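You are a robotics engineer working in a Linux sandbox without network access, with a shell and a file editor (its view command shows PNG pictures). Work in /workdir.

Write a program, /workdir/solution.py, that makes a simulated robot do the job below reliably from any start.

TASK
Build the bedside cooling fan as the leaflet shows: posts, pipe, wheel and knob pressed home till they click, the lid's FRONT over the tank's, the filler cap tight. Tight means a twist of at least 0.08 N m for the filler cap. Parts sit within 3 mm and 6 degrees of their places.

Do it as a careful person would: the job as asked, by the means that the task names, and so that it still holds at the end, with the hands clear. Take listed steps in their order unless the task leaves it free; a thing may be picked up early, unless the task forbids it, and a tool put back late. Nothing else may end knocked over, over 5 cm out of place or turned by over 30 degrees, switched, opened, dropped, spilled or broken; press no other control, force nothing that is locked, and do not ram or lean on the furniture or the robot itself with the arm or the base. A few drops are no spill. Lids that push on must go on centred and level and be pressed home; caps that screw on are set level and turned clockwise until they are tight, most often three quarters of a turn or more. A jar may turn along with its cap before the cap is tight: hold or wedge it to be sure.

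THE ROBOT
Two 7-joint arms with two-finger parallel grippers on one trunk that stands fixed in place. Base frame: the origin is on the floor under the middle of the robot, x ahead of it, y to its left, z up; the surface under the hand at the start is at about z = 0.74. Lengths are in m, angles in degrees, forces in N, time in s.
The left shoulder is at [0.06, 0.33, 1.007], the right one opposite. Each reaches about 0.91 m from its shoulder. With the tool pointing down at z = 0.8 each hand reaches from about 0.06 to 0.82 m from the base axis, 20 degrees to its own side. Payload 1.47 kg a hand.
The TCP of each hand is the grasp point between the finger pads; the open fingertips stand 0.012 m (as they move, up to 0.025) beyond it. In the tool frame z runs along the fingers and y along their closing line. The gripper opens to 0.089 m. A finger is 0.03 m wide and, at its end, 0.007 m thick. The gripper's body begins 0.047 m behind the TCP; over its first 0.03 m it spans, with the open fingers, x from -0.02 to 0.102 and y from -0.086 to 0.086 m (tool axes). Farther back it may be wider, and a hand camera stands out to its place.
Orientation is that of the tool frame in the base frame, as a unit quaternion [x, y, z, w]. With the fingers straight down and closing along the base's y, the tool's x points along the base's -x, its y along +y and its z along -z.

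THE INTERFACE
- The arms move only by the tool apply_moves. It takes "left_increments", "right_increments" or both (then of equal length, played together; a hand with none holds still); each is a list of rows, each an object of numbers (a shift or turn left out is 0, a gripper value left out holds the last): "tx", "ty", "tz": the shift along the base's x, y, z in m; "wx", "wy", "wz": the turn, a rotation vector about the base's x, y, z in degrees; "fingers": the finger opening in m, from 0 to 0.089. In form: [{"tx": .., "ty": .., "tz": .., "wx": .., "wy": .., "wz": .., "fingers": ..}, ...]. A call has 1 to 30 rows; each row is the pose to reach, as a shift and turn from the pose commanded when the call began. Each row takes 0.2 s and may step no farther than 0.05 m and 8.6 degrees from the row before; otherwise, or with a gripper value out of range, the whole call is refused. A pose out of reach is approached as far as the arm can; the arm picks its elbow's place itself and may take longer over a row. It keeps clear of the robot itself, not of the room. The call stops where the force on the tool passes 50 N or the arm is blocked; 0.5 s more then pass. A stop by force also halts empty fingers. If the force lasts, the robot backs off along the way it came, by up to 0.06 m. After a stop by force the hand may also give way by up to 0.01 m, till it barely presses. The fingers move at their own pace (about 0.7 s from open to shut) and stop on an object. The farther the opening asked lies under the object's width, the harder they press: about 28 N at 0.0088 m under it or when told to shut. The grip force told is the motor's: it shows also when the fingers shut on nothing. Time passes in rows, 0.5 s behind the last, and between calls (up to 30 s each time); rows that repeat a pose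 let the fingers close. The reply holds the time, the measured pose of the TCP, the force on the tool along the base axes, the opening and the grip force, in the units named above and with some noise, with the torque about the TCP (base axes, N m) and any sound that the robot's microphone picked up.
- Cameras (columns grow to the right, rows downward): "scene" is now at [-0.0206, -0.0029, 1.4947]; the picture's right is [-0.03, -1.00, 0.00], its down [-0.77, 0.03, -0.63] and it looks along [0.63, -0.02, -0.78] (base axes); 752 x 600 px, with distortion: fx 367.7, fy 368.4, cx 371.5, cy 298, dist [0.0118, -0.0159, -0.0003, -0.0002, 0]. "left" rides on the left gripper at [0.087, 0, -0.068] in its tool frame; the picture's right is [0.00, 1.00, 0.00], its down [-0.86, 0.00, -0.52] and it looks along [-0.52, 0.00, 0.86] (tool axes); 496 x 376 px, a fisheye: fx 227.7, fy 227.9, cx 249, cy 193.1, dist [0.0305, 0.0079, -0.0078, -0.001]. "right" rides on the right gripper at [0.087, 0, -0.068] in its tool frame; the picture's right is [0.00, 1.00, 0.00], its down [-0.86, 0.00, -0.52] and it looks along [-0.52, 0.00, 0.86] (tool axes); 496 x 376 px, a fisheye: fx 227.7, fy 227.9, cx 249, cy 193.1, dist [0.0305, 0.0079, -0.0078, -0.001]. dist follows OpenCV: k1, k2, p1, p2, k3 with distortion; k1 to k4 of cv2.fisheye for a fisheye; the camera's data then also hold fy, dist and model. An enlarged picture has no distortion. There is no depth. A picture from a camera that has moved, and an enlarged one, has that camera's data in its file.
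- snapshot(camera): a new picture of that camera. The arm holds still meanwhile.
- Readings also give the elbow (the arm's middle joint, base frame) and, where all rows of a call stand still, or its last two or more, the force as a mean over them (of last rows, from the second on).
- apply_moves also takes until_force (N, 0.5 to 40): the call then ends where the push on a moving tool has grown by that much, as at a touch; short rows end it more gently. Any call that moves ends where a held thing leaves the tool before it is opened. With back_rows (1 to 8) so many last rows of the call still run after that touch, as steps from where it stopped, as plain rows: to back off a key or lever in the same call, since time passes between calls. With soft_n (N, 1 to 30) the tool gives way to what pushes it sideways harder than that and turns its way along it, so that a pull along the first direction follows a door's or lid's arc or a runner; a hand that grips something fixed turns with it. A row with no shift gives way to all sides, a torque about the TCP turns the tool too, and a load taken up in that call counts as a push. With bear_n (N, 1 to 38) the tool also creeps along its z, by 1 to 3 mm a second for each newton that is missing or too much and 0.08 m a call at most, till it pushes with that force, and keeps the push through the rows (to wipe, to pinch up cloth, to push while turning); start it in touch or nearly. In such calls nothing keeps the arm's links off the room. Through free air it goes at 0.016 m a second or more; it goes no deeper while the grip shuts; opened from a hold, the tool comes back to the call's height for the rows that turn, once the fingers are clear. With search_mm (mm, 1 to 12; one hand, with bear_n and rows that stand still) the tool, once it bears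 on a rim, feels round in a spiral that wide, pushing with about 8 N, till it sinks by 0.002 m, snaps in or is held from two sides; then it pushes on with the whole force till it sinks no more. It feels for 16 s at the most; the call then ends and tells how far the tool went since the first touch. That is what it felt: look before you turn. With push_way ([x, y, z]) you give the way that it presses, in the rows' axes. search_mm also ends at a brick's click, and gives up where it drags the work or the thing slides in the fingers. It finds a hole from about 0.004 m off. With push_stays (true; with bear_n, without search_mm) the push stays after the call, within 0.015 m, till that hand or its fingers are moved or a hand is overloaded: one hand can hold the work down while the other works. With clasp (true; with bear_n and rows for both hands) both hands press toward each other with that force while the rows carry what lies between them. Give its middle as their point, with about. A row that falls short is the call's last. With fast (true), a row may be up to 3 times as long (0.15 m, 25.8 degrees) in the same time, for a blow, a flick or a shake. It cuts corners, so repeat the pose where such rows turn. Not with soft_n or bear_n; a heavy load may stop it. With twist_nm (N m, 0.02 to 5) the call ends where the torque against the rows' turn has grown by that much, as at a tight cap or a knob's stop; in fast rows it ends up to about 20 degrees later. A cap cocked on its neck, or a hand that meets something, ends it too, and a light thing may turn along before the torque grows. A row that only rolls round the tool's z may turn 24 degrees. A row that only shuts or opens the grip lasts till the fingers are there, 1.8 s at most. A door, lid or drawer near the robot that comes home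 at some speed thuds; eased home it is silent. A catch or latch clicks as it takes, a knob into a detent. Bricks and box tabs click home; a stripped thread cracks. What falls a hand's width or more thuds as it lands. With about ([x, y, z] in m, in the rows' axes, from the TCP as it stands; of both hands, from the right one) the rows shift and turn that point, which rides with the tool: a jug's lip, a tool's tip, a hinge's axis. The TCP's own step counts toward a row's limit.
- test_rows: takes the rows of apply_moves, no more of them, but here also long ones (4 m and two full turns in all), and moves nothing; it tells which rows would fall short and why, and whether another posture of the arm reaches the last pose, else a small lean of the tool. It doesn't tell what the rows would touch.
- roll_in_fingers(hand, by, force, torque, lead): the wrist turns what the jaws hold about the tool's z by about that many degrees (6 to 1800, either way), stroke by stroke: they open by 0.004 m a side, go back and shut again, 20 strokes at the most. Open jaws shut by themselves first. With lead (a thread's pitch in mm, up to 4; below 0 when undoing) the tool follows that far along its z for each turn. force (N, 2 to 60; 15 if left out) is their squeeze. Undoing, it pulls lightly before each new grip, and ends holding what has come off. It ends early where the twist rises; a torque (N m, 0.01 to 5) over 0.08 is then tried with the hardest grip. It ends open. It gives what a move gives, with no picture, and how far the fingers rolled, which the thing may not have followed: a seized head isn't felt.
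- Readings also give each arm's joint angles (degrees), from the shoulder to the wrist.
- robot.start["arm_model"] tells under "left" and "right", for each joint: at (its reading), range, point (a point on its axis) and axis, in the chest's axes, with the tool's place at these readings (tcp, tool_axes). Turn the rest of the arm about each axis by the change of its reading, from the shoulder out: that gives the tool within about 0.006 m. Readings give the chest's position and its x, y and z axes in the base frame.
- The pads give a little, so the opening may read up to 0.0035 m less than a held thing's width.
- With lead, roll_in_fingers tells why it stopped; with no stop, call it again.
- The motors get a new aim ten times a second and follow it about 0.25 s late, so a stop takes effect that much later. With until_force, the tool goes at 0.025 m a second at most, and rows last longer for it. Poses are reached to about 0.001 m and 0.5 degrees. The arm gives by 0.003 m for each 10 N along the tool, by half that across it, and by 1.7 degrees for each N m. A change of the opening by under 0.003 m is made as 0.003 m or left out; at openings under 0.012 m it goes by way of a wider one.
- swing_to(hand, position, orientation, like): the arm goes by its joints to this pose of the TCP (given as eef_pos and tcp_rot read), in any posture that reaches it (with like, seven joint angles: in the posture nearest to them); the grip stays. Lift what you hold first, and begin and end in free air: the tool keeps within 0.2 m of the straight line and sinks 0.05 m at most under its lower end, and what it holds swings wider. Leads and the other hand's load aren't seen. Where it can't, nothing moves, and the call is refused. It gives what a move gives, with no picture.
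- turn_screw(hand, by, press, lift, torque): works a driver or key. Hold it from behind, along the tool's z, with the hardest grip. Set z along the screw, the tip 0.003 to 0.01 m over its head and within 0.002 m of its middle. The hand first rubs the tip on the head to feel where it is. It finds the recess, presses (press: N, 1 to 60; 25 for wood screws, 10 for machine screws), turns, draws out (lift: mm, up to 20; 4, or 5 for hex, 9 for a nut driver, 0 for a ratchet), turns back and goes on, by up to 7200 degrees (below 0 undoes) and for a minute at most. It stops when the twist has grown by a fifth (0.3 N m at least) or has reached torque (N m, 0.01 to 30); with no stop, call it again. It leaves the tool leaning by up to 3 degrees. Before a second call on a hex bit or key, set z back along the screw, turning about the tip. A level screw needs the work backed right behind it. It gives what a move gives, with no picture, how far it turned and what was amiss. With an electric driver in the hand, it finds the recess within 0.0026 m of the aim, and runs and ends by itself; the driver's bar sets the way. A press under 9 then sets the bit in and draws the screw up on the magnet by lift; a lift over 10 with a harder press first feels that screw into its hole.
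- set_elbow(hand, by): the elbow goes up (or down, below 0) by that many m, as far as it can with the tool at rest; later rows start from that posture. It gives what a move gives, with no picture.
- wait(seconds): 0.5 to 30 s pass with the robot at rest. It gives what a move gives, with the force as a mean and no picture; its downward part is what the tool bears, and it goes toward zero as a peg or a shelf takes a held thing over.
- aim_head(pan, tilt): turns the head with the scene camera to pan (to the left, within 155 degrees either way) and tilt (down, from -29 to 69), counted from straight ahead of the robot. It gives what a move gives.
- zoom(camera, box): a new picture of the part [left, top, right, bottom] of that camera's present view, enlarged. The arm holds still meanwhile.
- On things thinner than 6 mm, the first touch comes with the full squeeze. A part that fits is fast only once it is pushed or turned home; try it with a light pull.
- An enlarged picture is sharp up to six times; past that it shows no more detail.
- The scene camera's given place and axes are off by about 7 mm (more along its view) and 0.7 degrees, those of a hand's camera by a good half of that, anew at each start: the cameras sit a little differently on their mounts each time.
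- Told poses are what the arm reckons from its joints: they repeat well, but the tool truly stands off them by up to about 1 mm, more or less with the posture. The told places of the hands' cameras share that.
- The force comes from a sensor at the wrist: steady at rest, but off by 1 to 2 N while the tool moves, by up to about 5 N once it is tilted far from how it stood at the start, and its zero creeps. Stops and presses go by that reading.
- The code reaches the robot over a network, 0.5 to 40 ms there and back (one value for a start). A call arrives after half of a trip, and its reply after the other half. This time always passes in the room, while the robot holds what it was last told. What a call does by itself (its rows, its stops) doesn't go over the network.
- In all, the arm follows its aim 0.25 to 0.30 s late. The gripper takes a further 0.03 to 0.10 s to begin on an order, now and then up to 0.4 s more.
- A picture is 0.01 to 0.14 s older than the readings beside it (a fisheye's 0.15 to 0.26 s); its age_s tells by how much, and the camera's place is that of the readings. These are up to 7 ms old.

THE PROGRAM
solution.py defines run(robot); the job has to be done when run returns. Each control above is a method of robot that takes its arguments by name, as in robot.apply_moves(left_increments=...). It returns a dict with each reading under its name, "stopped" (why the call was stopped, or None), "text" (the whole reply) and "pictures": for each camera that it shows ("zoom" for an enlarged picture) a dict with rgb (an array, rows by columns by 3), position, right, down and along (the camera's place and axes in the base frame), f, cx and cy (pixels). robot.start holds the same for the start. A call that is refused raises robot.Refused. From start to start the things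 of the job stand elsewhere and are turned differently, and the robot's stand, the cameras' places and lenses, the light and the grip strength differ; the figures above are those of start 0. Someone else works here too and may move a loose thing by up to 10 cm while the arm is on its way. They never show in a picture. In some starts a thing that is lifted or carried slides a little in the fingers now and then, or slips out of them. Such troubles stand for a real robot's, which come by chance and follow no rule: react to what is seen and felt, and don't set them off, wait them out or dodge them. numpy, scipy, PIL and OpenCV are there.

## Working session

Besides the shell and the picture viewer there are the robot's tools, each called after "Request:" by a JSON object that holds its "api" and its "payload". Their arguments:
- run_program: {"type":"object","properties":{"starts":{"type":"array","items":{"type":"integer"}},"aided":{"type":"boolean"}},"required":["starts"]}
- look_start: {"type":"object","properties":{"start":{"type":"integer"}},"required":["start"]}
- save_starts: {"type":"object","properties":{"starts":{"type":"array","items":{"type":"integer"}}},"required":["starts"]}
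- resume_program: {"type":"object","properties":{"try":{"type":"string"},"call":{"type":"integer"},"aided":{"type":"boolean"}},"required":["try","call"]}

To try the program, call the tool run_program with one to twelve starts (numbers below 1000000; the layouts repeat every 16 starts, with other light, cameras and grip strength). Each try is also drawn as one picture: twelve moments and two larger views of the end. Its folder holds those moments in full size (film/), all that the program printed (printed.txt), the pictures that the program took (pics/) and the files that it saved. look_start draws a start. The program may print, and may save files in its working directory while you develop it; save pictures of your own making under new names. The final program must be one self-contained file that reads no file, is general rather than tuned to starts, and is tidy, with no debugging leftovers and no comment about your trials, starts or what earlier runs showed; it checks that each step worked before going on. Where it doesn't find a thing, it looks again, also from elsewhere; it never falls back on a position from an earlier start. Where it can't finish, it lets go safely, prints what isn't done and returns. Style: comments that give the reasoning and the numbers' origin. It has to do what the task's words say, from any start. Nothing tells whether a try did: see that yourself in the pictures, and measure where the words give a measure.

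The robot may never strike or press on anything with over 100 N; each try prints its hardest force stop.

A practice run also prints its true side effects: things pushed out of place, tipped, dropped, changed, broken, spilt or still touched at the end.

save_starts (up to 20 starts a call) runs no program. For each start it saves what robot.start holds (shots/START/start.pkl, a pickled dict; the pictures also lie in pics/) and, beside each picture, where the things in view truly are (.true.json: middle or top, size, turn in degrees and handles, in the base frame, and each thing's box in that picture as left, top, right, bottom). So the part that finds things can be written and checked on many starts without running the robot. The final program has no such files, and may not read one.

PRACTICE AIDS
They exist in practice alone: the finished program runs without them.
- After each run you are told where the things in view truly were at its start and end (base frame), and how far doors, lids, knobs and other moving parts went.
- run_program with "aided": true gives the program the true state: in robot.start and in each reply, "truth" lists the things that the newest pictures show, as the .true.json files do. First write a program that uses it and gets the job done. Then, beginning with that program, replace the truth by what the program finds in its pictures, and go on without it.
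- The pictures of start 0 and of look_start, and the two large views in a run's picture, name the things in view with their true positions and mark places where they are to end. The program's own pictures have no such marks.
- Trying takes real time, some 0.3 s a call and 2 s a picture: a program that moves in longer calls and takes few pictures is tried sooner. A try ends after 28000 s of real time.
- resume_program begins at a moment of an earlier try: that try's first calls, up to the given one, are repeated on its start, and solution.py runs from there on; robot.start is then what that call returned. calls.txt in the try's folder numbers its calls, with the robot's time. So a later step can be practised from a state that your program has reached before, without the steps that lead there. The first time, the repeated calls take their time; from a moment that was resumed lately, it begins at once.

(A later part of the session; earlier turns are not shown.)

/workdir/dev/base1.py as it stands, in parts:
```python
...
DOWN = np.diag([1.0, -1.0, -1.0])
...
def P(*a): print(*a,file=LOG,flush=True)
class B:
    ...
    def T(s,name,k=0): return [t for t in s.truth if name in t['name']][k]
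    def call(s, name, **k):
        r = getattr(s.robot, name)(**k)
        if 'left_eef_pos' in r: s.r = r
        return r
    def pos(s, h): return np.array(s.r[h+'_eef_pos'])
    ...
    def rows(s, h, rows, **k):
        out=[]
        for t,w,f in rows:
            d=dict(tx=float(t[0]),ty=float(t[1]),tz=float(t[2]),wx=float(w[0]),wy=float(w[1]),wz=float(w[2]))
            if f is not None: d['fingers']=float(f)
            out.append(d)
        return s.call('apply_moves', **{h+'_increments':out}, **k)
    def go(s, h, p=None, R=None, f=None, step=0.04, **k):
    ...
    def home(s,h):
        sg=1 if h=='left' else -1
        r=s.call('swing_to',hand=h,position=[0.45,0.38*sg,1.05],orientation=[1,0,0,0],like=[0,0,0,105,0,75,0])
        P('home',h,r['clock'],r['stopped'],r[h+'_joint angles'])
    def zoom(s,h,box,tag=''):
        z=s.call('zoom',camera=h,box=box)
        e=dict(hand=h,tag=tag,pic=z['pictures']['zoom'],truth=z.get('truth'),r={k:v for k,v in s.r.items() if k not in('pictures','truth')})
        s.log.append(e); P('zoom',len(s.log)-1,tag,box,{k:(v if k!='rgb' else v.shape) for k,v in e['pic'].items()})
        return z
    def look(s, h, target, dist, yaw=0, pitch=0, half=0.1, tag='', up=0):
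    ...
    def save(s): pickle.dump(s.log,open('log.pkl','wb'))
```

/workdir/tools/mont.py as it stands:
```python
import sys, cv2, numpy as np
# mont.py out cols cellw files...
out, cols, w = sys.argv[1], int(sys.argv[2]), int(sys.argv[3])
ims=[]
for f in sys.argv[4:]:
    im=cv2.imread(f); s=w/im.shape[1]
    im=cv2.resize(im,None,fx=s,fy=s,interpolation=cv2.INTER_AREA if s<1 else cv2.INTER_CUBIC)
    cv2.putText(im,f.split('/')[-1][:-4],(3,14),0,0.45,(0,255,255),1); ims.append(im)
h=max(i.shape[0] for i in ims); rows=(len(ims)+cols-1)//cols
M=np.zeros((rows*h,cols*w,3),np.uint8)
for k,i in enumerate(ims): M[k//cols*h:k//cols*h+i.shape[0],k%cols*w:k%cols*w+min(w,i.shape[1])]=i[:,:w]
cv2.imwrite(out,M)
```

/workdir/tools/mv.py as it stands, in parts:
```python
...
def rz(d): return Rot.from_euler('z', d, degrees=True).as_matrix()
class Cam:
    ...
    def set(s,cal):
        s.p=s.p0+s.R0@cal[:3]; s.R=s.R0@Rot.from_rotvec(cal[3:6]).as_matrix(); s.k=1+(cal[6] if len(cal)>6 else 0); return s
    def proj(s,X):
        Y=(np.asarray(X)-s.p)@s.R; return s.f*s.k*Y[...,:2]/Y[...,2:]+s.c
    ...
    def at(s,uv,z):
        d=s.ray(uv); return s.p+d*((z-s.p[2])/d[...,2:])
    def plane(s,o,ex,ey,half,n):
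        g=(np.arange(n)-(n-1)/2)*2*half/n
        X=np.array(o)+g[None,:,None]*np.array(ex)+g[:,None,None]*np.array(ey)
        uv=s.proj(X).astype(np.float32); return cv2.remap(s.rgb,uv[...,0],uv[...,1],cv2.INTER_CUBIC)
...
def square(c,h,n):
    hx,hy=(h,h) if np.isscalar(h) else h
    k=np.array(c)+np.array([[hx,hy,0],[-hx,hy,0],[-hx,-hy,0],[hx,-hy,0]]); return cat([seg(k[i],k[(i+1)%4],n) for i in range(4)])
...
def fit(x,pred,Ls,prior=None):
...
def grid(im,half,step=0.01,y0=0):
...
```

View /workdir/tmp/a.png

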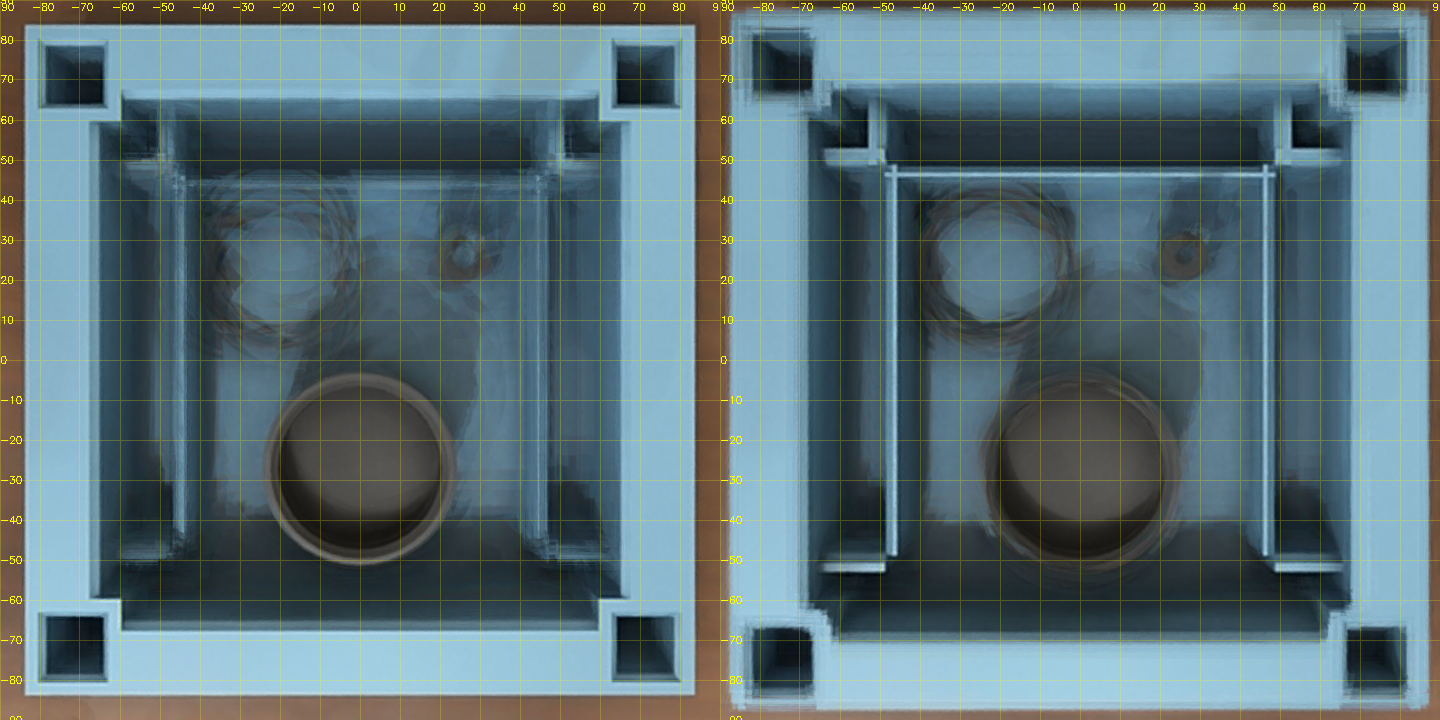

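```bash
cd /workdir
python3 - <<'EOF'
import sys; sys.path.insert(0,'/workdir/tools')
from mv import *
d=pickle.load(open('/workdir/shots/10/start.pkl','rb')); c=Cam(d['pictures']['scene'])
print(c.proj([0.423,-0.497,0.751]))
for uv in ([478,341],[536.5,318],[559,339]): print(c.at(uv,0.75))
L=pickle.load(open('/workdir/runs/004_start10/log.pkl','rb'))
c=Cam(L[23]['pic']); hsv=cv2.cvtColor(c.rgb,cv2.COLOR_RGB2HSV); m=(hsv[...,0]>100)&(hsv[...,0]<125)&(hsv[...,1]>130); m[40:]=0; y,x=np.nonzero(m); print(c.at([x.mean(),y.mean()],0.75))
EOF
cat > dev/e3.py <<'EOF'
def run(robot):
    b=B(robot)
    try:
        b.home('left'); b.home('right')
        H=np.array([0.45,0.12,1.15])
        b.go('left',H,rz(-90)@DOWN)
        b.go('right',[0.45,-0.3,1.15],rz(-90)@DOWN)
        def side(tag,dz=0,half=0.08,pitch=-59,d=0.25): return b.look('right',H+[0,0,dz],d,-90,pitch,half,tag,up=0)
        b.go('left',H,DOWN); b.go('left',H,rz(90)@DOWN)
        side('grip89',0.03,0.11)
        for f in (0.06,0.03,0.004):
            b.go('left',f=f); side('grip%d'%(f*1000),0.02,0.08)
        b.go('left',H,DOWN); side('gripside',0.04,0.14); side('gripside2',0.0,0.04)
        def take(t,dz,f,yaw):
            p=np.array(t['centre']); p[2]=t['foot_top_z'][1]+dz; R=rz(yaw)@DOWN
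            b.go('left',[p[0],p[1],1.0],R,f); b.go('left',p+[0,0,0.05],R); b.go('left',p,R,until_force=8)
            b.go('left',f=0.0); b.go('left',p+[0,0,0.05],R,step=0.01); b.go('left',[p[0]-0.02,p[1],1.04],R)
            P(b.call('wait',seconds=1)['text'][:330])
            b.go('left',H,DOWN); return p,R
        def back(p,R,f):
            b.go('left',[p[0]-0.02,p[1],1.04],R); b.go('left',p+[0,0,0.04],R); r=b.go('left',p,R,until_force=6); P(r['text'][:300]); b.go('left',f=f); b.go('left',[p[0],p[1],1.0],R)
        t=b.T('post'); p,R=take(t,-0.003,0.04,t['yaw']+90)
        side('post',-0.065,0.08); side('postfoot',-0.12,0.025); side('postfoot2',-0.12,0.03,-85); b.zoom('left',[150,110,350,310],'inhand'); back(p,R,0.035)
        t=b.T('pad',2); p,R=take(t,-0.003,0.035,t['yaw'])
        side('pad',-0.065,0.08); b.zoom('left',[150,80,350,310],'inhand'); b.go('left',H,rz(90)@DOWN); side('pad2',-0.065,0.08); back(p,R,0.035)
        t=b.T('panel',0); p,R=take(t,0.003,0.025,t['yaw'])
        side('panel',-0.06,0.08); b.zoom('left',[120,40,380,310],'inhand'); b.go('left',H,rz(70)@DOWN); side('panel2',-0.09,0.05)
    finally:
        b.save()
EOF
cat dev/base1.py dev/e3.py > solution.py
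```

```text
[554.909  340.0514]
[ 0.4315 -0.3009  0.75  ]
[ 0.4943 -0.4757  0.75  ]
[ 0.4261 -0.5094  0.75  ]
[ 0.4325 -0.2968  0.75  ]
```

Request:
{"api": "run_program", "payload": {"starts": [10], "aided": true}}

```text
start 10: the program ran to its end; ended at 122 s after 88 calls; force stops 0; side effects: dc side0 is still touched; picture: runs/005_start10/film.png
truly, at the start (base frame, m): fan tank middle [0.593, 0.023, 0.771], turned -87.0 degrees; pump basket middle [0.512, 0.154, 0.758], turned 43.0 degrees; water pump middle [0.406, 0.004, 0.771], turned -175.0 degrees; level float middle [0.423, -0.497, 0.751], turned -52.0 degrees; fan motor middle [0.427, -0.068, 0.767], turned 53.0 degrees; straw pad middle [0.683, 0.45, 0.815], turned -12.0 degrees; straw pad middle [0.673, 0.405, 0.815], turned -12.0 degrees; straw pad middle [0.664, 0.36, 0.815], turned -12.0 degrees; louvred side panel middle [0.713, 0.278, 0.805], turned -2.0 degrees; louvred side panel middle [0.711, 0.235, 0.805], turned -2.0 degrees; louvred side panel middle [0.71, 0.202, 0.805], turned -2.0 degrees; front grille middle [0.709, 0.164, 0.805], turned -2.0 degrees; fan lid middle [0.592, -0.34, 0.762], turned -86.0 degrees; sprinkler pipe middle [0.44, 0.075, 0.75], turned -118.0 degrees; blower wheel middle [0.752, -0.139, 0.771], turned 87.0 degrees; corner post middle [0.436, 0.423, 0.817], turned -78.0 degrees
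truly, at the end (base frame, m): fan tank middle [0.593, 0.023, 0.771], turned -87.0 degrees; pump basket middle [0.512, 0.154, 0.758], turned 43.0 degrees; water pump middle [0.406, 0.004, 0.771], turned -175.0 degrees; level float middle [0.423, -0.497, 0.751], turned -52.0 degrees; fan motor middle [0.427, -0.068, 0.767], turned 53.0 degrees; straw pad middle [0.683, 0.45, 0.815], turned -12.0 degrees; straw pad middle [0.673, 0.405, 0.815], turned -12.0 degrees; straw pad middle [0.663, 0.359, 0.815], turned -12.0 degrees; louvred side panel middle [0.45, 0.12, 1.089], turned 70.0 degrees; louvred side panel middle [0.711, 0.236, 0.805], turned -2.0 degrees; louvred side panel middle [0.71, 0.202, 0.805], turned -2.0 degrees; front grille middle [0.709, 0.164, 0.805], turned -2.0 degrees; fan lid middle [0.592, -0.34, 0.762], turned -86.0 degrees; sprinkler pipe middle [0.44, 0.075, 0.75], turned -118.0 degrees; blower wheel middle [0.752, -0.139, 0.771], turned 87.0 degrees; corner post middle [0.435, 0.422, 0.817], turned -79.0 degrees
```

```bash
cd /workdir; d=$(ls -d runs/* | tail -1); grep "^go left" $d/log.txt | sed -n '8,100p' | cut -c8-200 | sed 's/None \[[^]]*\]//' | awk 'NR%1==0' | head -42; python3 tools/mont.py tmp/a.png 4 390 $d/pics/*zoom.png
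```

```text
 [0.436 0.423 1.   ] err [-0.0003 -0.0001 -0.0013]  F [0.1, 0.0, 0.2] w 0.04 0.0
 [0.436 0.423 0.933] err [0.0002 0.0002 0.0009]  F [0.4, -0.3, 0.3] w 0.04 0.1
 [0.436 0.423 0.883] err [0.0003 0.0002 0.0005]  F [0.8, 0.0, 0.2] w 0.04 0.1
 [0.4363 0.4232 0.8835] err [0.0001 0.     0.    ]  F [0.7, -0.2, 1.0] w 0.02 27.9
 [0.436 0.423 0.933] err [-0.0006  0.0005  0.0002]  F [0.2, -0.2, -0.4] w 0.02 27.0
 [0.416 0.423 1.04 ] err [ 0.0007 -0.0008 -0.0003]  F [0.2, 0.1, -0.7] w 0.02 27.7
 [0.45 0.12 1.15] err [-0.0003 -0.0003  0.0004]  F [0.1, -0.1, -0.2] w 0.02 27.9
 [0.416 0.423 1.04 ] err [ 0.0003 -0.001   0.    ]  F [0.4, 0.0, 0.0] w 0.02 28.2
 [0.436 0.423 0.923] err [-0.0004  0.0013  0.0002]  F [0.3, 0.1, -0.3] w 0.02 28.1
 [0.436 0.423 0.883] err [ 0.0008 -0.0003  0.0031] stopped in row 2 (left hand): the force on the tool changed by as much as was asked; the commanded pose now lies on the row's line, as far alo
 [0.4368 0.4227 0.8861] err [-0.0001  0.      0.    ]  F [0.0, 0.1, 0.0] w 0.0351 0.0
 [0.436 0.423 1.   ] err [-0.001  -0.0002 -0.0006]  F [0.4, 0.1, 0.0] w 0.0351 0.2
 [0.664 0.36  1.   ] err [0.     0.0011 0.0017]  F [0.2, -0.1, -0.1] w 0.0351 0.0
 [0.664 0.36  0.931] err [ 0.0007 -0.0013 -0.0005]  F [0.3, 0.2, 0.3] w 0.0351 0.1
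 [0.664 0.36  0.881] err [-0.0003  0.0002 -0.0005]  F [0.7, -0.5, 0.3] w 0.0351 0.0
 [0.6637 0.3602 0.8805] err [ 0.      0.     -0.0001]  F [0.8, -0.5, 0.4] w 0.0148 28.2
 [0.664 0.36  0.931] err [0.0001 0.     0.0001]  F [0.5, 0.2, -0.3] w 0.0148 28.2
 [0.644 0.36  1.04 ] err [-0.0008  0.     -0.0004]  F [0.9, -0.3, -0.4] w 0.0148 27.8
 [0.45 0.12 1.15] err [ 0.0004  0.001  -0.0001]  F [0.9, 0.1, -0.8] w 0.0148 28.2
 [0.45 0.12 1.15] err [ 0.0001 -0.0003 -0.0002]  F [0.3, -0.2, -0.3] w 0.0148 27.7
 [0.644 0.36  1.04 ] err [-0.0002  0.0009 -0.0003]  F [0.4, 0.1, -0.2] w 0.0148 27.6
 [0.664 0.36  0.921] err [ 0.0007 -0.0007  0.0017]  F [0.3, 0.0, 0.5] w 0.0148 28.2
 [0.664 0.36  0.881] err [-0.0006 -0.0004 -0.0007]  F [-0.2, 0.0, 1.7] w 0.0148 27.9
 [0.6634 0.3596 0.8803] err [-0.0002  0.0001 -0.0011]  F [0.6, -0.3, 0.1] w 0.0349 0.1
 [0.664 0.36  1.   ] err [ 0.0005  0.0008 -0.0001]  F [0.5, 0.0, 0.0] w 0.0349 0.1
 [0.713 0.278 1.   ] err [-0.0011 -0.0008 -0.0011]  F [0.7, -0.1, -0.2] w 0.0248 0.1
 [0.713 0.278 0.918] err [0.0005 0.0006 0.0022]  F [0.4, -0.4, 0.9] w 0.0248 0.1
 [0.713 0.278 0.868] err [ 0.0008  0.0004 -0.0013]  F [0.5, 0.1, 0.2] w 0.0248 0.0
 [0.7138 0.2784 0.8667] err [-0.0001 -0.0004  0.001 ]  F [0.7, -1.2, 0.3] w 0.0043 26.2
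 [0.713 0.278 0.918] err [-0.0007  0.0007 -0.0007]  F [0.6, -0.1, -0.4] w 0.0043 25.9
 [0.693 0.278 1.04 ] err [-0.0005 -0.0004  0.0001]  F [0.5, -0.3, -0.7] w 0.0043 26.5
 [0.45 0.12 1.15] err [ 0.0001 -0.0004  0.0003]  F [1.0, -0.4, -0.4] w 0.0043 25.4
 [0.45 0.12 1.15] err [-0.0003 -0.0003  0.    ]  F [0.6, -0.5, -0.4] w 0.0043 25.8
```

View /workdir/tmp/a.png

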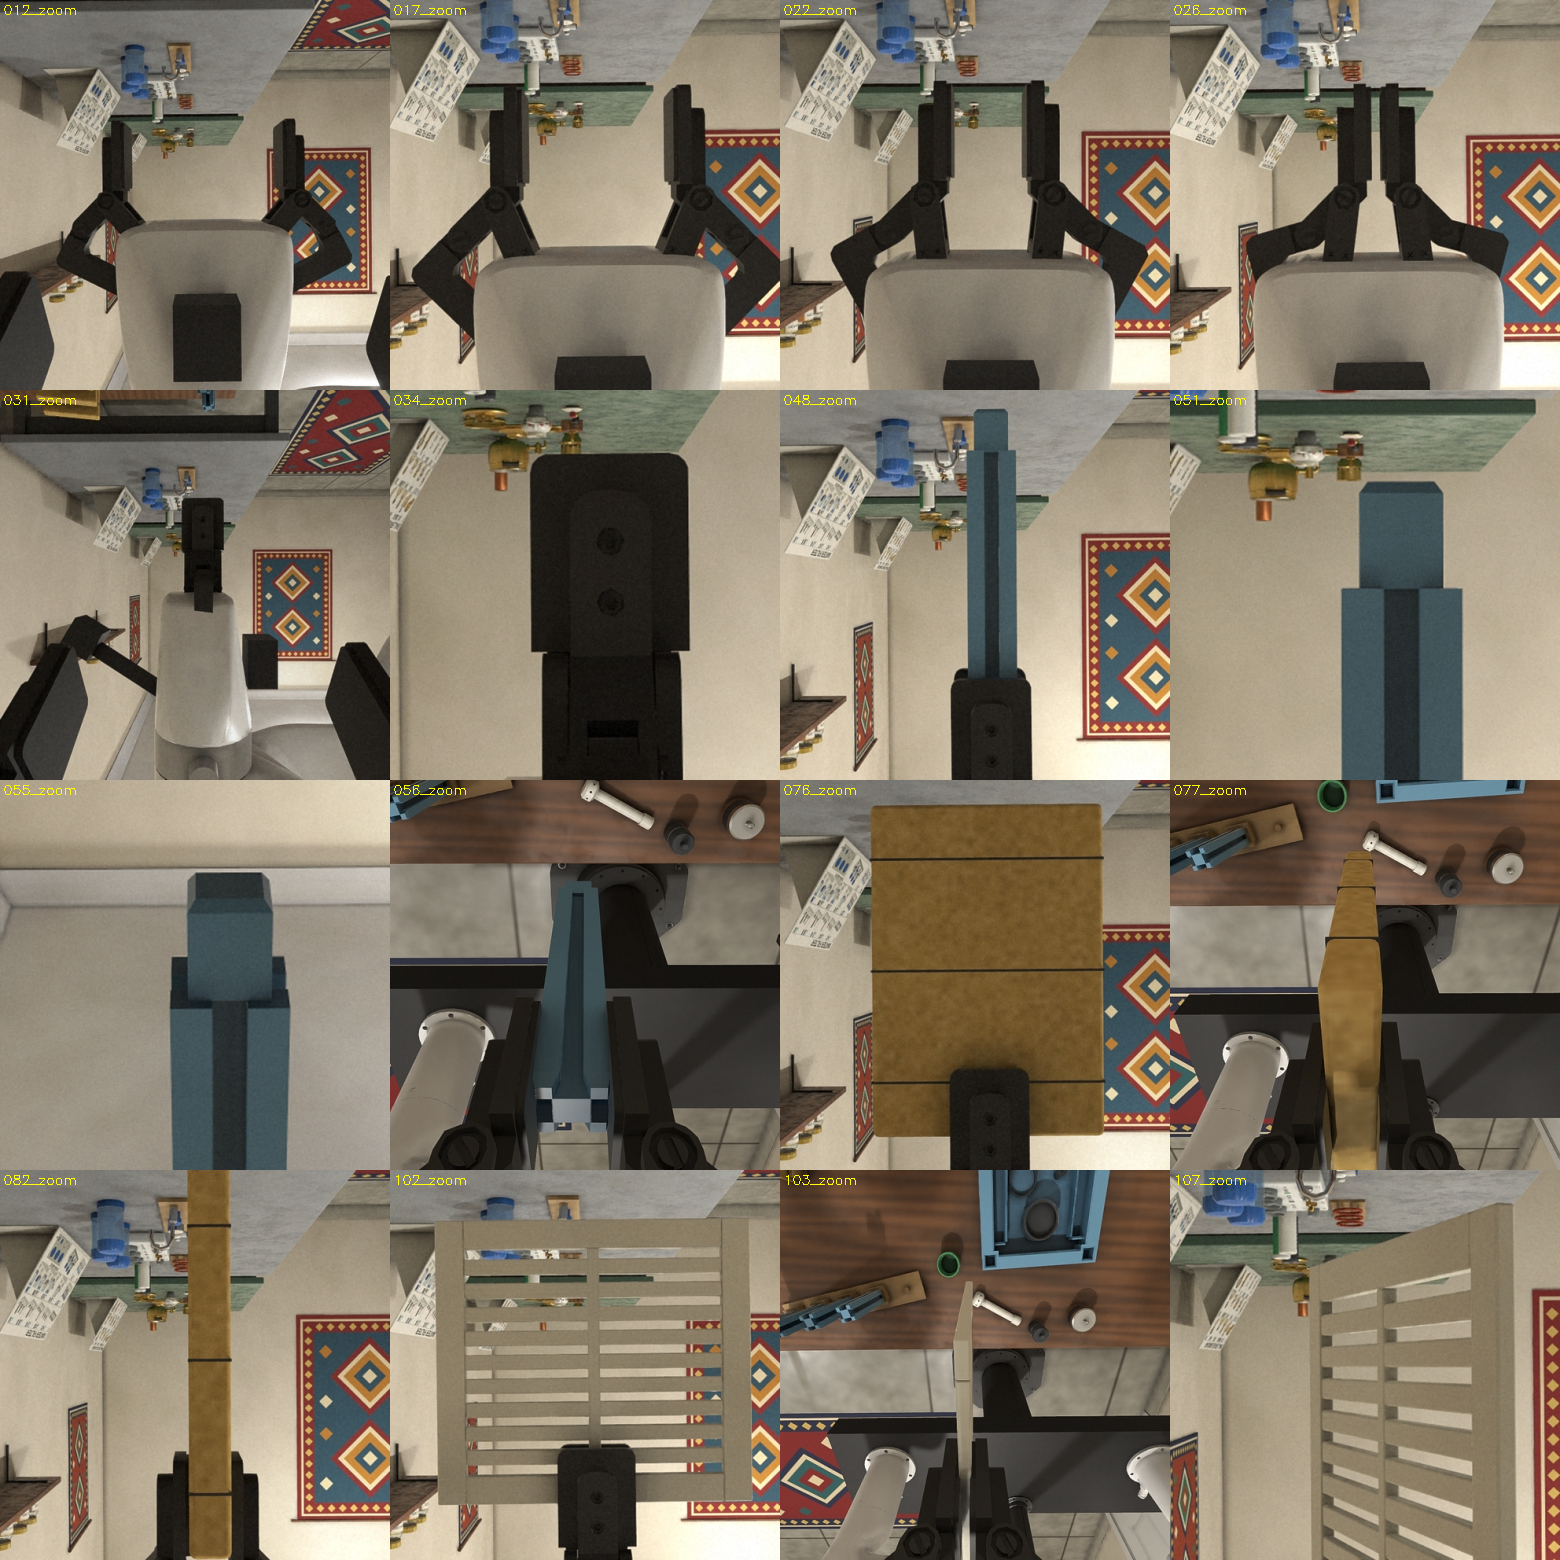

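```bash
cd /workdir; grep -h "stopped in row" runs/005_start10/log.txt | head -1 | cut -c60-500; grep -A12 "^clock" runs/005_start10/log.txt | head -12
cat > dev/e4.py <<'EOF'
def run(robot):
    b=B(robot)
    try:
        b.home('left'); b.home('right')
        H=np.array([0.45,-0.15,1.10])
        b.go('right',H,DOWN)
        for d in ([0.0005,0,0],[0.0005,0,0],[0,0.001,0],[0,-0.0005,0],[0,0,-0.02],[0,0,0.02],[0,0,-0.05],[0,0,0.05]):
            p=b.pos('right'); n=int(np.ceil(np.linalg.norm(d)/0.01))
            b.rows('right',[(np.array(d)*(i+1)/n,[0,0,0],None) for i in range(n)]); e=b.pos('right')-p-d
            b.call('wait',seconds=0.5); P('small',d,e*1e3,(b.pos('right')-p-d)*1e3,b.r['right_tcp_rot'])
        b.go('left',[0.45,0.25,1.15],rz(90)@DOWN)
        def side(tag,dz=0,half=0.08,pitch=-59,d=0.25): return b.look('left',H+[0,0,dz],d,90,pitch,half,tag,up=0)
        def take(xy,z,f,yaw):
            p=np.array([xy[0],xy[1],z]); R=rz(yaw)@DOWN
            b.go('right',[p[0],p[1],0.92],R,f); b.go('right',p+[0,0,0.02],R); b.go('right',p,R,until_force=8)
            b.go('right',f=0.0); b.go('right',[p[0],p[1],0.92],R)
            b.go('right',H,DOWN); P('weight',b.call('wait',seconds=1)['right_contact_force'],b.r['right_width']); return p,R
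        def back(p,R,f):
            b.go('right',[p[0],p[1],0.92],R); b.go('right',p+[0,0,0.01],R); r=b.go('right',p,R,until_force=6); b.go('right',f=f); b.go('right',[p[0],p[1],0.92],R)
        for name,xy,z,f,h in [('cap',[0.431,-0.298],0.770,0.055,0.016),('knob',[0.491,-0.465],0.770,0.05,0.016),('float',None,0.775,0.045,0.022),('motor',None,0.783,0.055,0.053),('pump',None,0.797,0.04,0.062)]:
            if xy is None: xy=b.T(name)['centre']
            else:
                b.look('right',[xy[0],xy[1],0.75],0.18,0,0,0.035,name+'top')
            p,R=take(xy,z,f,0); dz=0.74+h/2-z
            side(name,dz,0.04); side(name+'below',dz,0.04,-100,0.2); b.zoom('right',[180,140,320,280],'inhand'); back(p,R,f)
        t=b.T('lid'); p,R=take(t['centre'],0.786,0.04,t['yaw']+90); H=H+[0,0,0]
        side('lid',-0.03,0.13,-59,0.3); side('lidbelow',-0.04,0.13,-100,0.27);  b.zoom('right',[80,20,420,330],'inhand')
    finally:
        b.save()
EOF
sed -i "s/t\['yaw'\]+90); H/t['yaw']+180); H/" dev/e4.py
cat dev/base1.py dev/e4.py > solution.py
```

```text
topped in row 2 (left hand): the force on the tool changed by as much as was asked; the commanded pose now lies on the row's line, as far along as the tool got [-4.2, -9.0, -9.6, 140.8, -2.0, 48.3, -0.7] F [0.1, 0.3, 0.3] w 0.02 28.4
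clock: 50.6
left_eef_pos: [0.4168, 0.4221, 1.0395]
left_tcp_rot: [0.995, 0.103, -0.001, -0.001]
left_contact_force: [0.2, 0.1, -0.4]
left_mean force: [0.29, 0.08, -0.39]
left_wrist_torque: [-0.02, 0.03, 0.0]
left_width: 0.02
left_grasp_force: 28.3
left_joint angles: [-3.9, -21.7, -8.8, 126.2, -3.4, 75.4, 0.6]
left_elbow: [-0.001
go left [0.45 0.12 1.15] err [-0.0003 -0.0003  0.0004] None [11.0, -5.3, 16.0, 92.4, 1.6, 92.2, 27.2] F [0.1, -0.1, -0.2] w 0.02 27.9
go right [ 0.45   -0.0269  1.1241] err [-0.      0.0004 -0.0001] None [-1.0, -14.5, 15.9, 123.3, 67.5, 69.2, 79.4] F [-0.1, -0.4, 0.5] w 0.0888 0.1
```

Request:
{"api": "run_program", "payload": {"starts": [10], "aided": true}}

```text
start 10: the program ran to its end; ended at 165 s after 135 calls; force stops 4, the hardest at 64 N; side effects: dc lid is still touched; picture: runs/006_start10/film.png
truly, at the start (base frame, m): fan tank middle [0.593, 0.023, 0.771], turned -87.0 degrees; pump basket middle [0.512, 0.154, 0.758], turned 43.0 degrees; water pump middle [0.406, 0.004, 0.771], turned -175.0 degrees; level float middle [0.423, -0.497, 0.751], turned -52.0 degrees; fan motor middle [0.427, -0.068, 0.767], turned 53.0 degrees; straw pad middle [0.683, 0.45, 0.815], turned -12.0 degrees; straw pad middle [0.673, 0.405, 0.815], turned -12.0 degrees; straw pad middle [0.664, 0.36, 0.815], turned -12.0 degrees; louvred side panel middle [0.713, 0.278, 0.805], turned -2.0 degrees; louvred side panel middle [0.711, 0.235, 0.805], turned -2.0 degrees; louvred side panel middle [0.71, 0.202, 0.805], turned -2.0 degrees; front grille middle [0.709, 0.164, 0.805], turned -2.0 degrees; fan lid middle [0.592, -0.34, 0.762], turned -86.0 degrees; sprinkler pipe middle [0.44, 0.075, 0.75], turned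 -118.0 degrees; blower wheel middle [0.752, -0.139, 0.771], turned 87.0 degrees; corner post middle [0.436, 0.423, 0.817], turned -78.0 degrees
truly, at the end (base frame, m): fan tank middle [0.593, 0.023, 0.771], turned -87.0 degrees; pump basket middle [0.512, 0.154, 0.758], turned 43.0 degrees; water pump middle [0.406, 0.004, 0.771], turned -175.0 degrees; level float middle [0.423, -0.497, 0.751], turned -42.0 degrees; fan motor middle [0.427, -0.068, 0.767], turned 53.0 degrees; straw pad middle [0.683, 0.45, 0.815], turned -12.0 degrees; straw pad middle [0.673, 0.405, 0.815], turned -12.0 degrees; straw pad middle [0.664, 0.36, 0.815], turned -12.0 degrees; louvred side panel middle [0.713, 0.278, 0.805], turned -2.0 degrees; louvred side panel middle [0.711, 0.235, 0.805], turned -2.0 degrees; louvred side panel middle [0.71, 0.202, 0.805], turned -2.0 degrees; front grille middle [0.709, 0.164, 0.805], turned -2.0 degrees; fan lid middle [0.452, -0.15, 1.077], turned 180.0 degrees; sprinkler pipe middle [0.44, 0.075, 0.75], turned -118.0 degrees; blower wheel middle [0.752, -0.139, 0.771], turned 87.0 degrees; corner post middle [0.436, 0.423, 0.817], turned -78.0 degrees
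```

```bash
cd /workdir; d=$(ls -d runs/* | tail -1); grep "^small\|^weight\|stopped" $d/log.txt | cut -c1-200; python3 tools/mont.py tmp/a.png 5 310 $d/pics/*zoom.png
```

```text
small [0.0005, 0, 0] [-0.4 -0.1  0.1] [-0.5 -0.1  0. ] [1.0, 0.0, -0.004, -0.003]
small [0.0005, 0, 0] [ 0.6  0.  -0.2] [ 0.5  0.  -0.1] [1.0, 0.0, -0.004, -0.003]
small [0, 0.001, 0] [ 0.   0.2 -0.1] [0.  0.1 0. ] [1.0, 0.0, -0.003, -0.003]
small [0, -0.0005, 0] [0.  0.5 0. ] [0.  0.5 0. ] [1.0, 0.0, -0.003, -0.003]
small [0, 0, -0.02] [-0.2 -0.1  0.5] [ 0.  -0.6 -0.2] [1.0, 0.0, -0.003, -0.003]
small [0, 0, 0.02] [0.4 0.  0. ] [0.3 0.  0. ] [1.0, 0.0, -0.003, -0.003]
small [0, 0, -0.05] [-0.5  0.7 -0.5] [-0.2  0.6 -0. ] [1.0, 0.0, -0.003, -0.003]
small [0, 0, 0.05] [ 0.2 -0.4  0. ] [ 0.  -0.3 -0.1] [1.0, 0.0, -0.004, -0.003]
weight [0.2, 0.3, 0.0] 0.0328
weight [0.1, 0.3, 0.4] 0.0237
weight [0.3, 0.1, 0.1] 0.0276
go right [ 0.45 -0.15  1.1 ] err [-0.0271  0.0581 -0.1607] stopped in row 3 (left hand): the force on the tool passed its limit at 64 N (the readings are from after the stop) (hand on the other arm); 
weight [0.2, 0.2, -0.5] 0.0
go right [ 0.427 -0.068  0.783] err [0.008  0.0008 0.1225] stopped in row 1 (right hand): the force on the tool changed by as much as was asked; the commanded pose now lies on the row's line, as far a
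go right [0.512 0.154 0.92 ] err [-0.0568 -0.1904 -0.0095] stopped in row 4 (right hand): the force on the tool passed its limit at 56 N (the readings are from after the stop) (hand on the other arm);
go right [ 0.45 -0.15  1.1 ] err [ 0.0003  0.0972 -0.1631] stopped in row 5 (left hand): the force on the tool passed its limit at 60 N (the readings are from after the stop) (hand on the other arm); 
weight [-2.4, 0.9, -0.9] 0.0
go right [0.512 0.154 0.92 ] err [-0.0465 -0.1778 -0.0134] stopped in row 3 (left hand): the force on the tool passed its limit at 63 N (the readings are from after the stop) (hand on the other arm); 
weight [-0.3, 0.5, -1.9] 0.014
```

View /workdir/tmp/a.png

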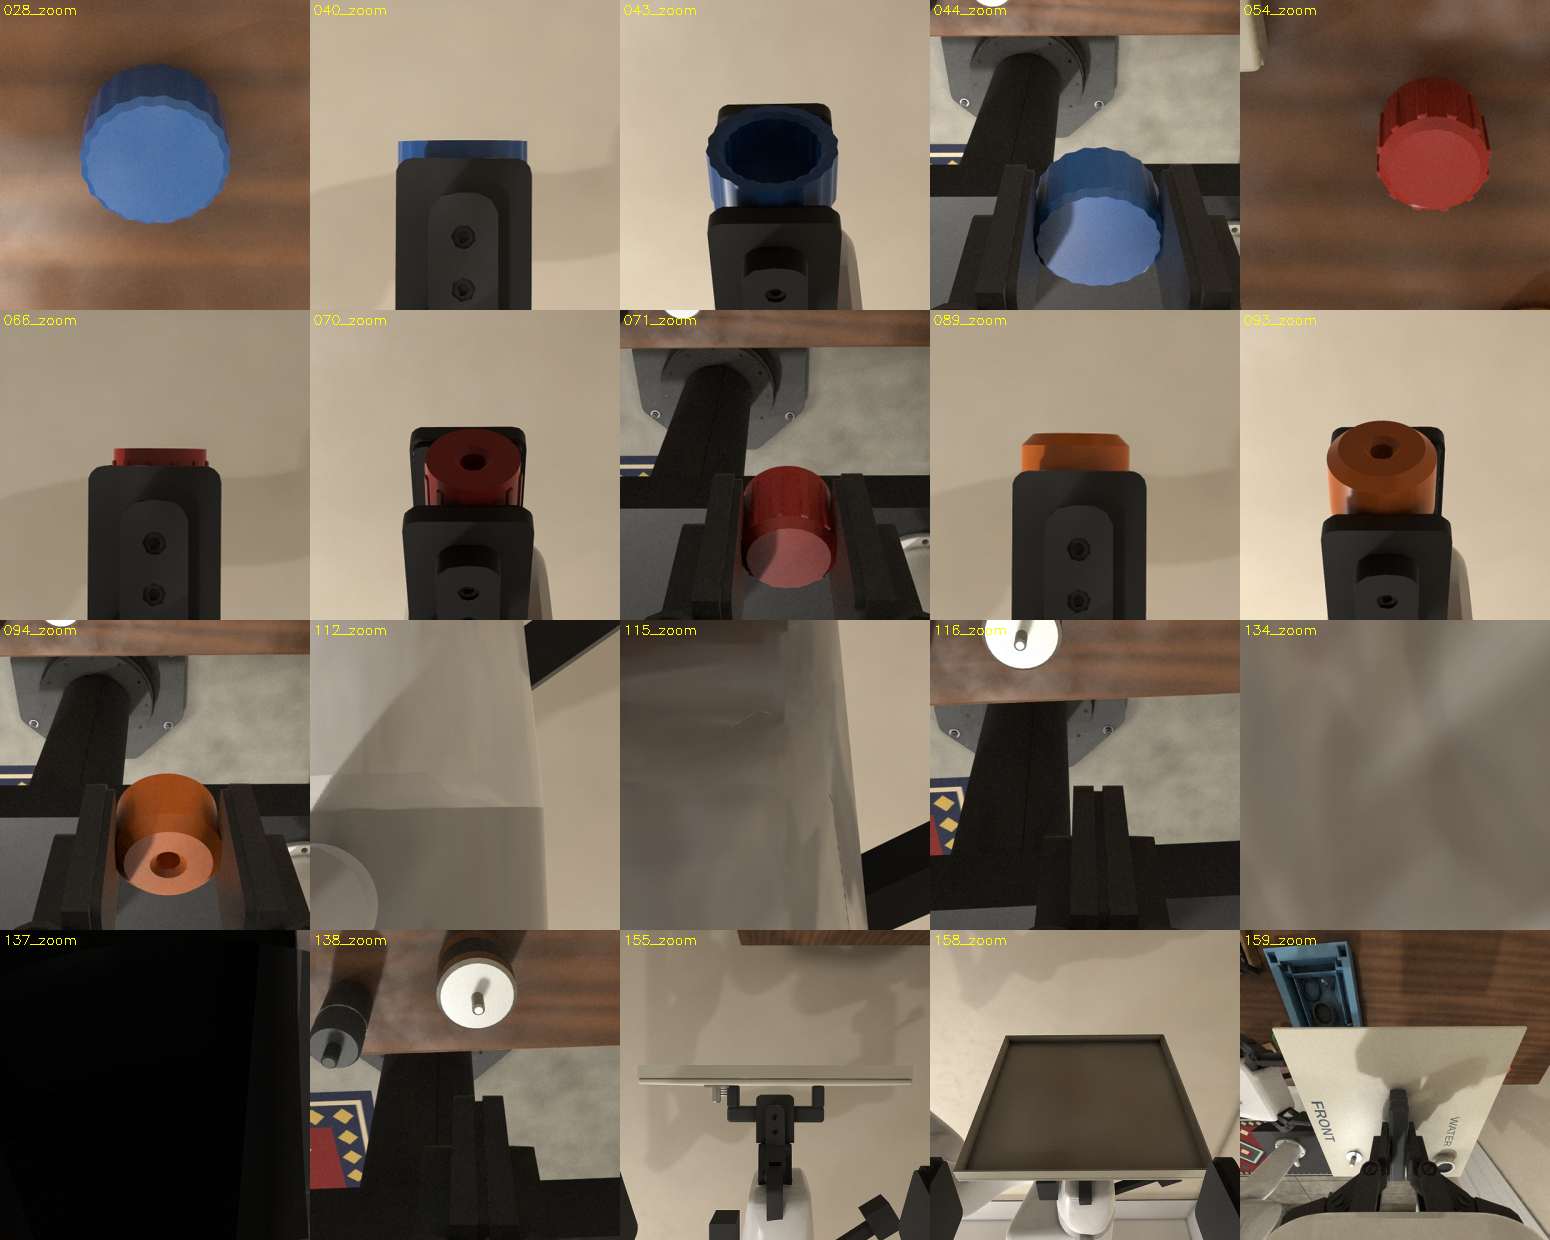

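```bash
cd /workdir
cat > tools/t4.py <<'EOF'
from mv import *
cal=pickle.load(open('tmp/cal10.pkl','rb'))
L5=pickle.load(open('runs/005_start10/log.pkl','rb')); L6=pickle.load(open('runs/006_start10/log.pkl','rb')); L4=pickle.load(open('runs/004_start10/log.pkl','rb'))
# right calibration with tank yaw tied to the left's
V=[Cam(l['pic']) for l in L4 if l['tag']=='tank' and l['hand']=='right']
def pred(x):
    X,T=square([0,0,x[4]],x[3],25); R=rz(np.degrees(x[2])); X=X@R.T+[x[0],x[1],0.74]; T=T@R.T
    return [(c.set(x[5:11]),X,T) for c in V]
x=cal['right'][:11].copy(); x[2]=cal['left'][2]; x[10]=0.01
x=fit(x,pred,[14,10,8,4,3,2],lambda x:(x[2:3]-cal['left'][2])*1e5); print(x*1e3); cr=x[5:11]; cl=cal['left'][5:11]
pickle.dump(dict(left=cl,right=cr),open('tmp/cal10b.pkl','wb'))
V=[Cam(l['pic'],cr) for l in L4 if l['tag']=='lid']
def pred(x):
    X,T=square([0,0,x[4]],x[3],25); R=rz(np.degrees(x[2])); X=X@R.T+[x[0],x[1],0.74]; T=T@R.T
    return [(c,X,T) for c in V]
y=fit(np.r_[0.592,-0.34,np.radians(-86),0.086,0.012],pred,[10,6,3,2]); print('lid',y*1e3)
R=rz(np.degrees(y[2])); o=np.array([y[0],y[1],0.74+x[4]-0.04])
def stack(z,half=0.09,n=720):
    return grid(np.median([c.plane(o+[0,0,z],R[:,0],-R[:,1],half,n) for c in V],axis=0).astype(np.uint8),half)
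def side(L,tag,hold,c,dz,half,n,dy=0,dx=0):
    l=[l for l in L if l['tag']==tag][0]; p=np.array(l['r'][hold+'_eef_pos'])
    return grid(Cam(l['pic'],c).plane(p+[dx,dy,dz],[1,0,0],[0,0,-1],half,n),half,y0=dz)
a=np.hstack([stack(0.024),side(L6,'lid','right',cl,-0.02,0.09,720)])
b=np.hstack([side(L5,'grip89','left',cr,0.03,0.09,480),side(L5,'grip30','left',cr,0.03,0.09,480),side(L5,'gripside','left',cr,0.06,0.12,480)])
cv2.imwrite('tmp/a.png',np.vstack([a,b]))
EOF
python3 tools/t4.py
```

```text
mad px 0.14412948489484823 512
[  592.4526    22.4095 -1524.3521    83.7763    40.8187    -2.2474     1.5871    -0.4137    -2.6312    -8.0623    11.7267]
mad px 0.21363806451522116 605
lid [  591.1649  -339.7084 -1515.9455    85.4855    12.6167]
```

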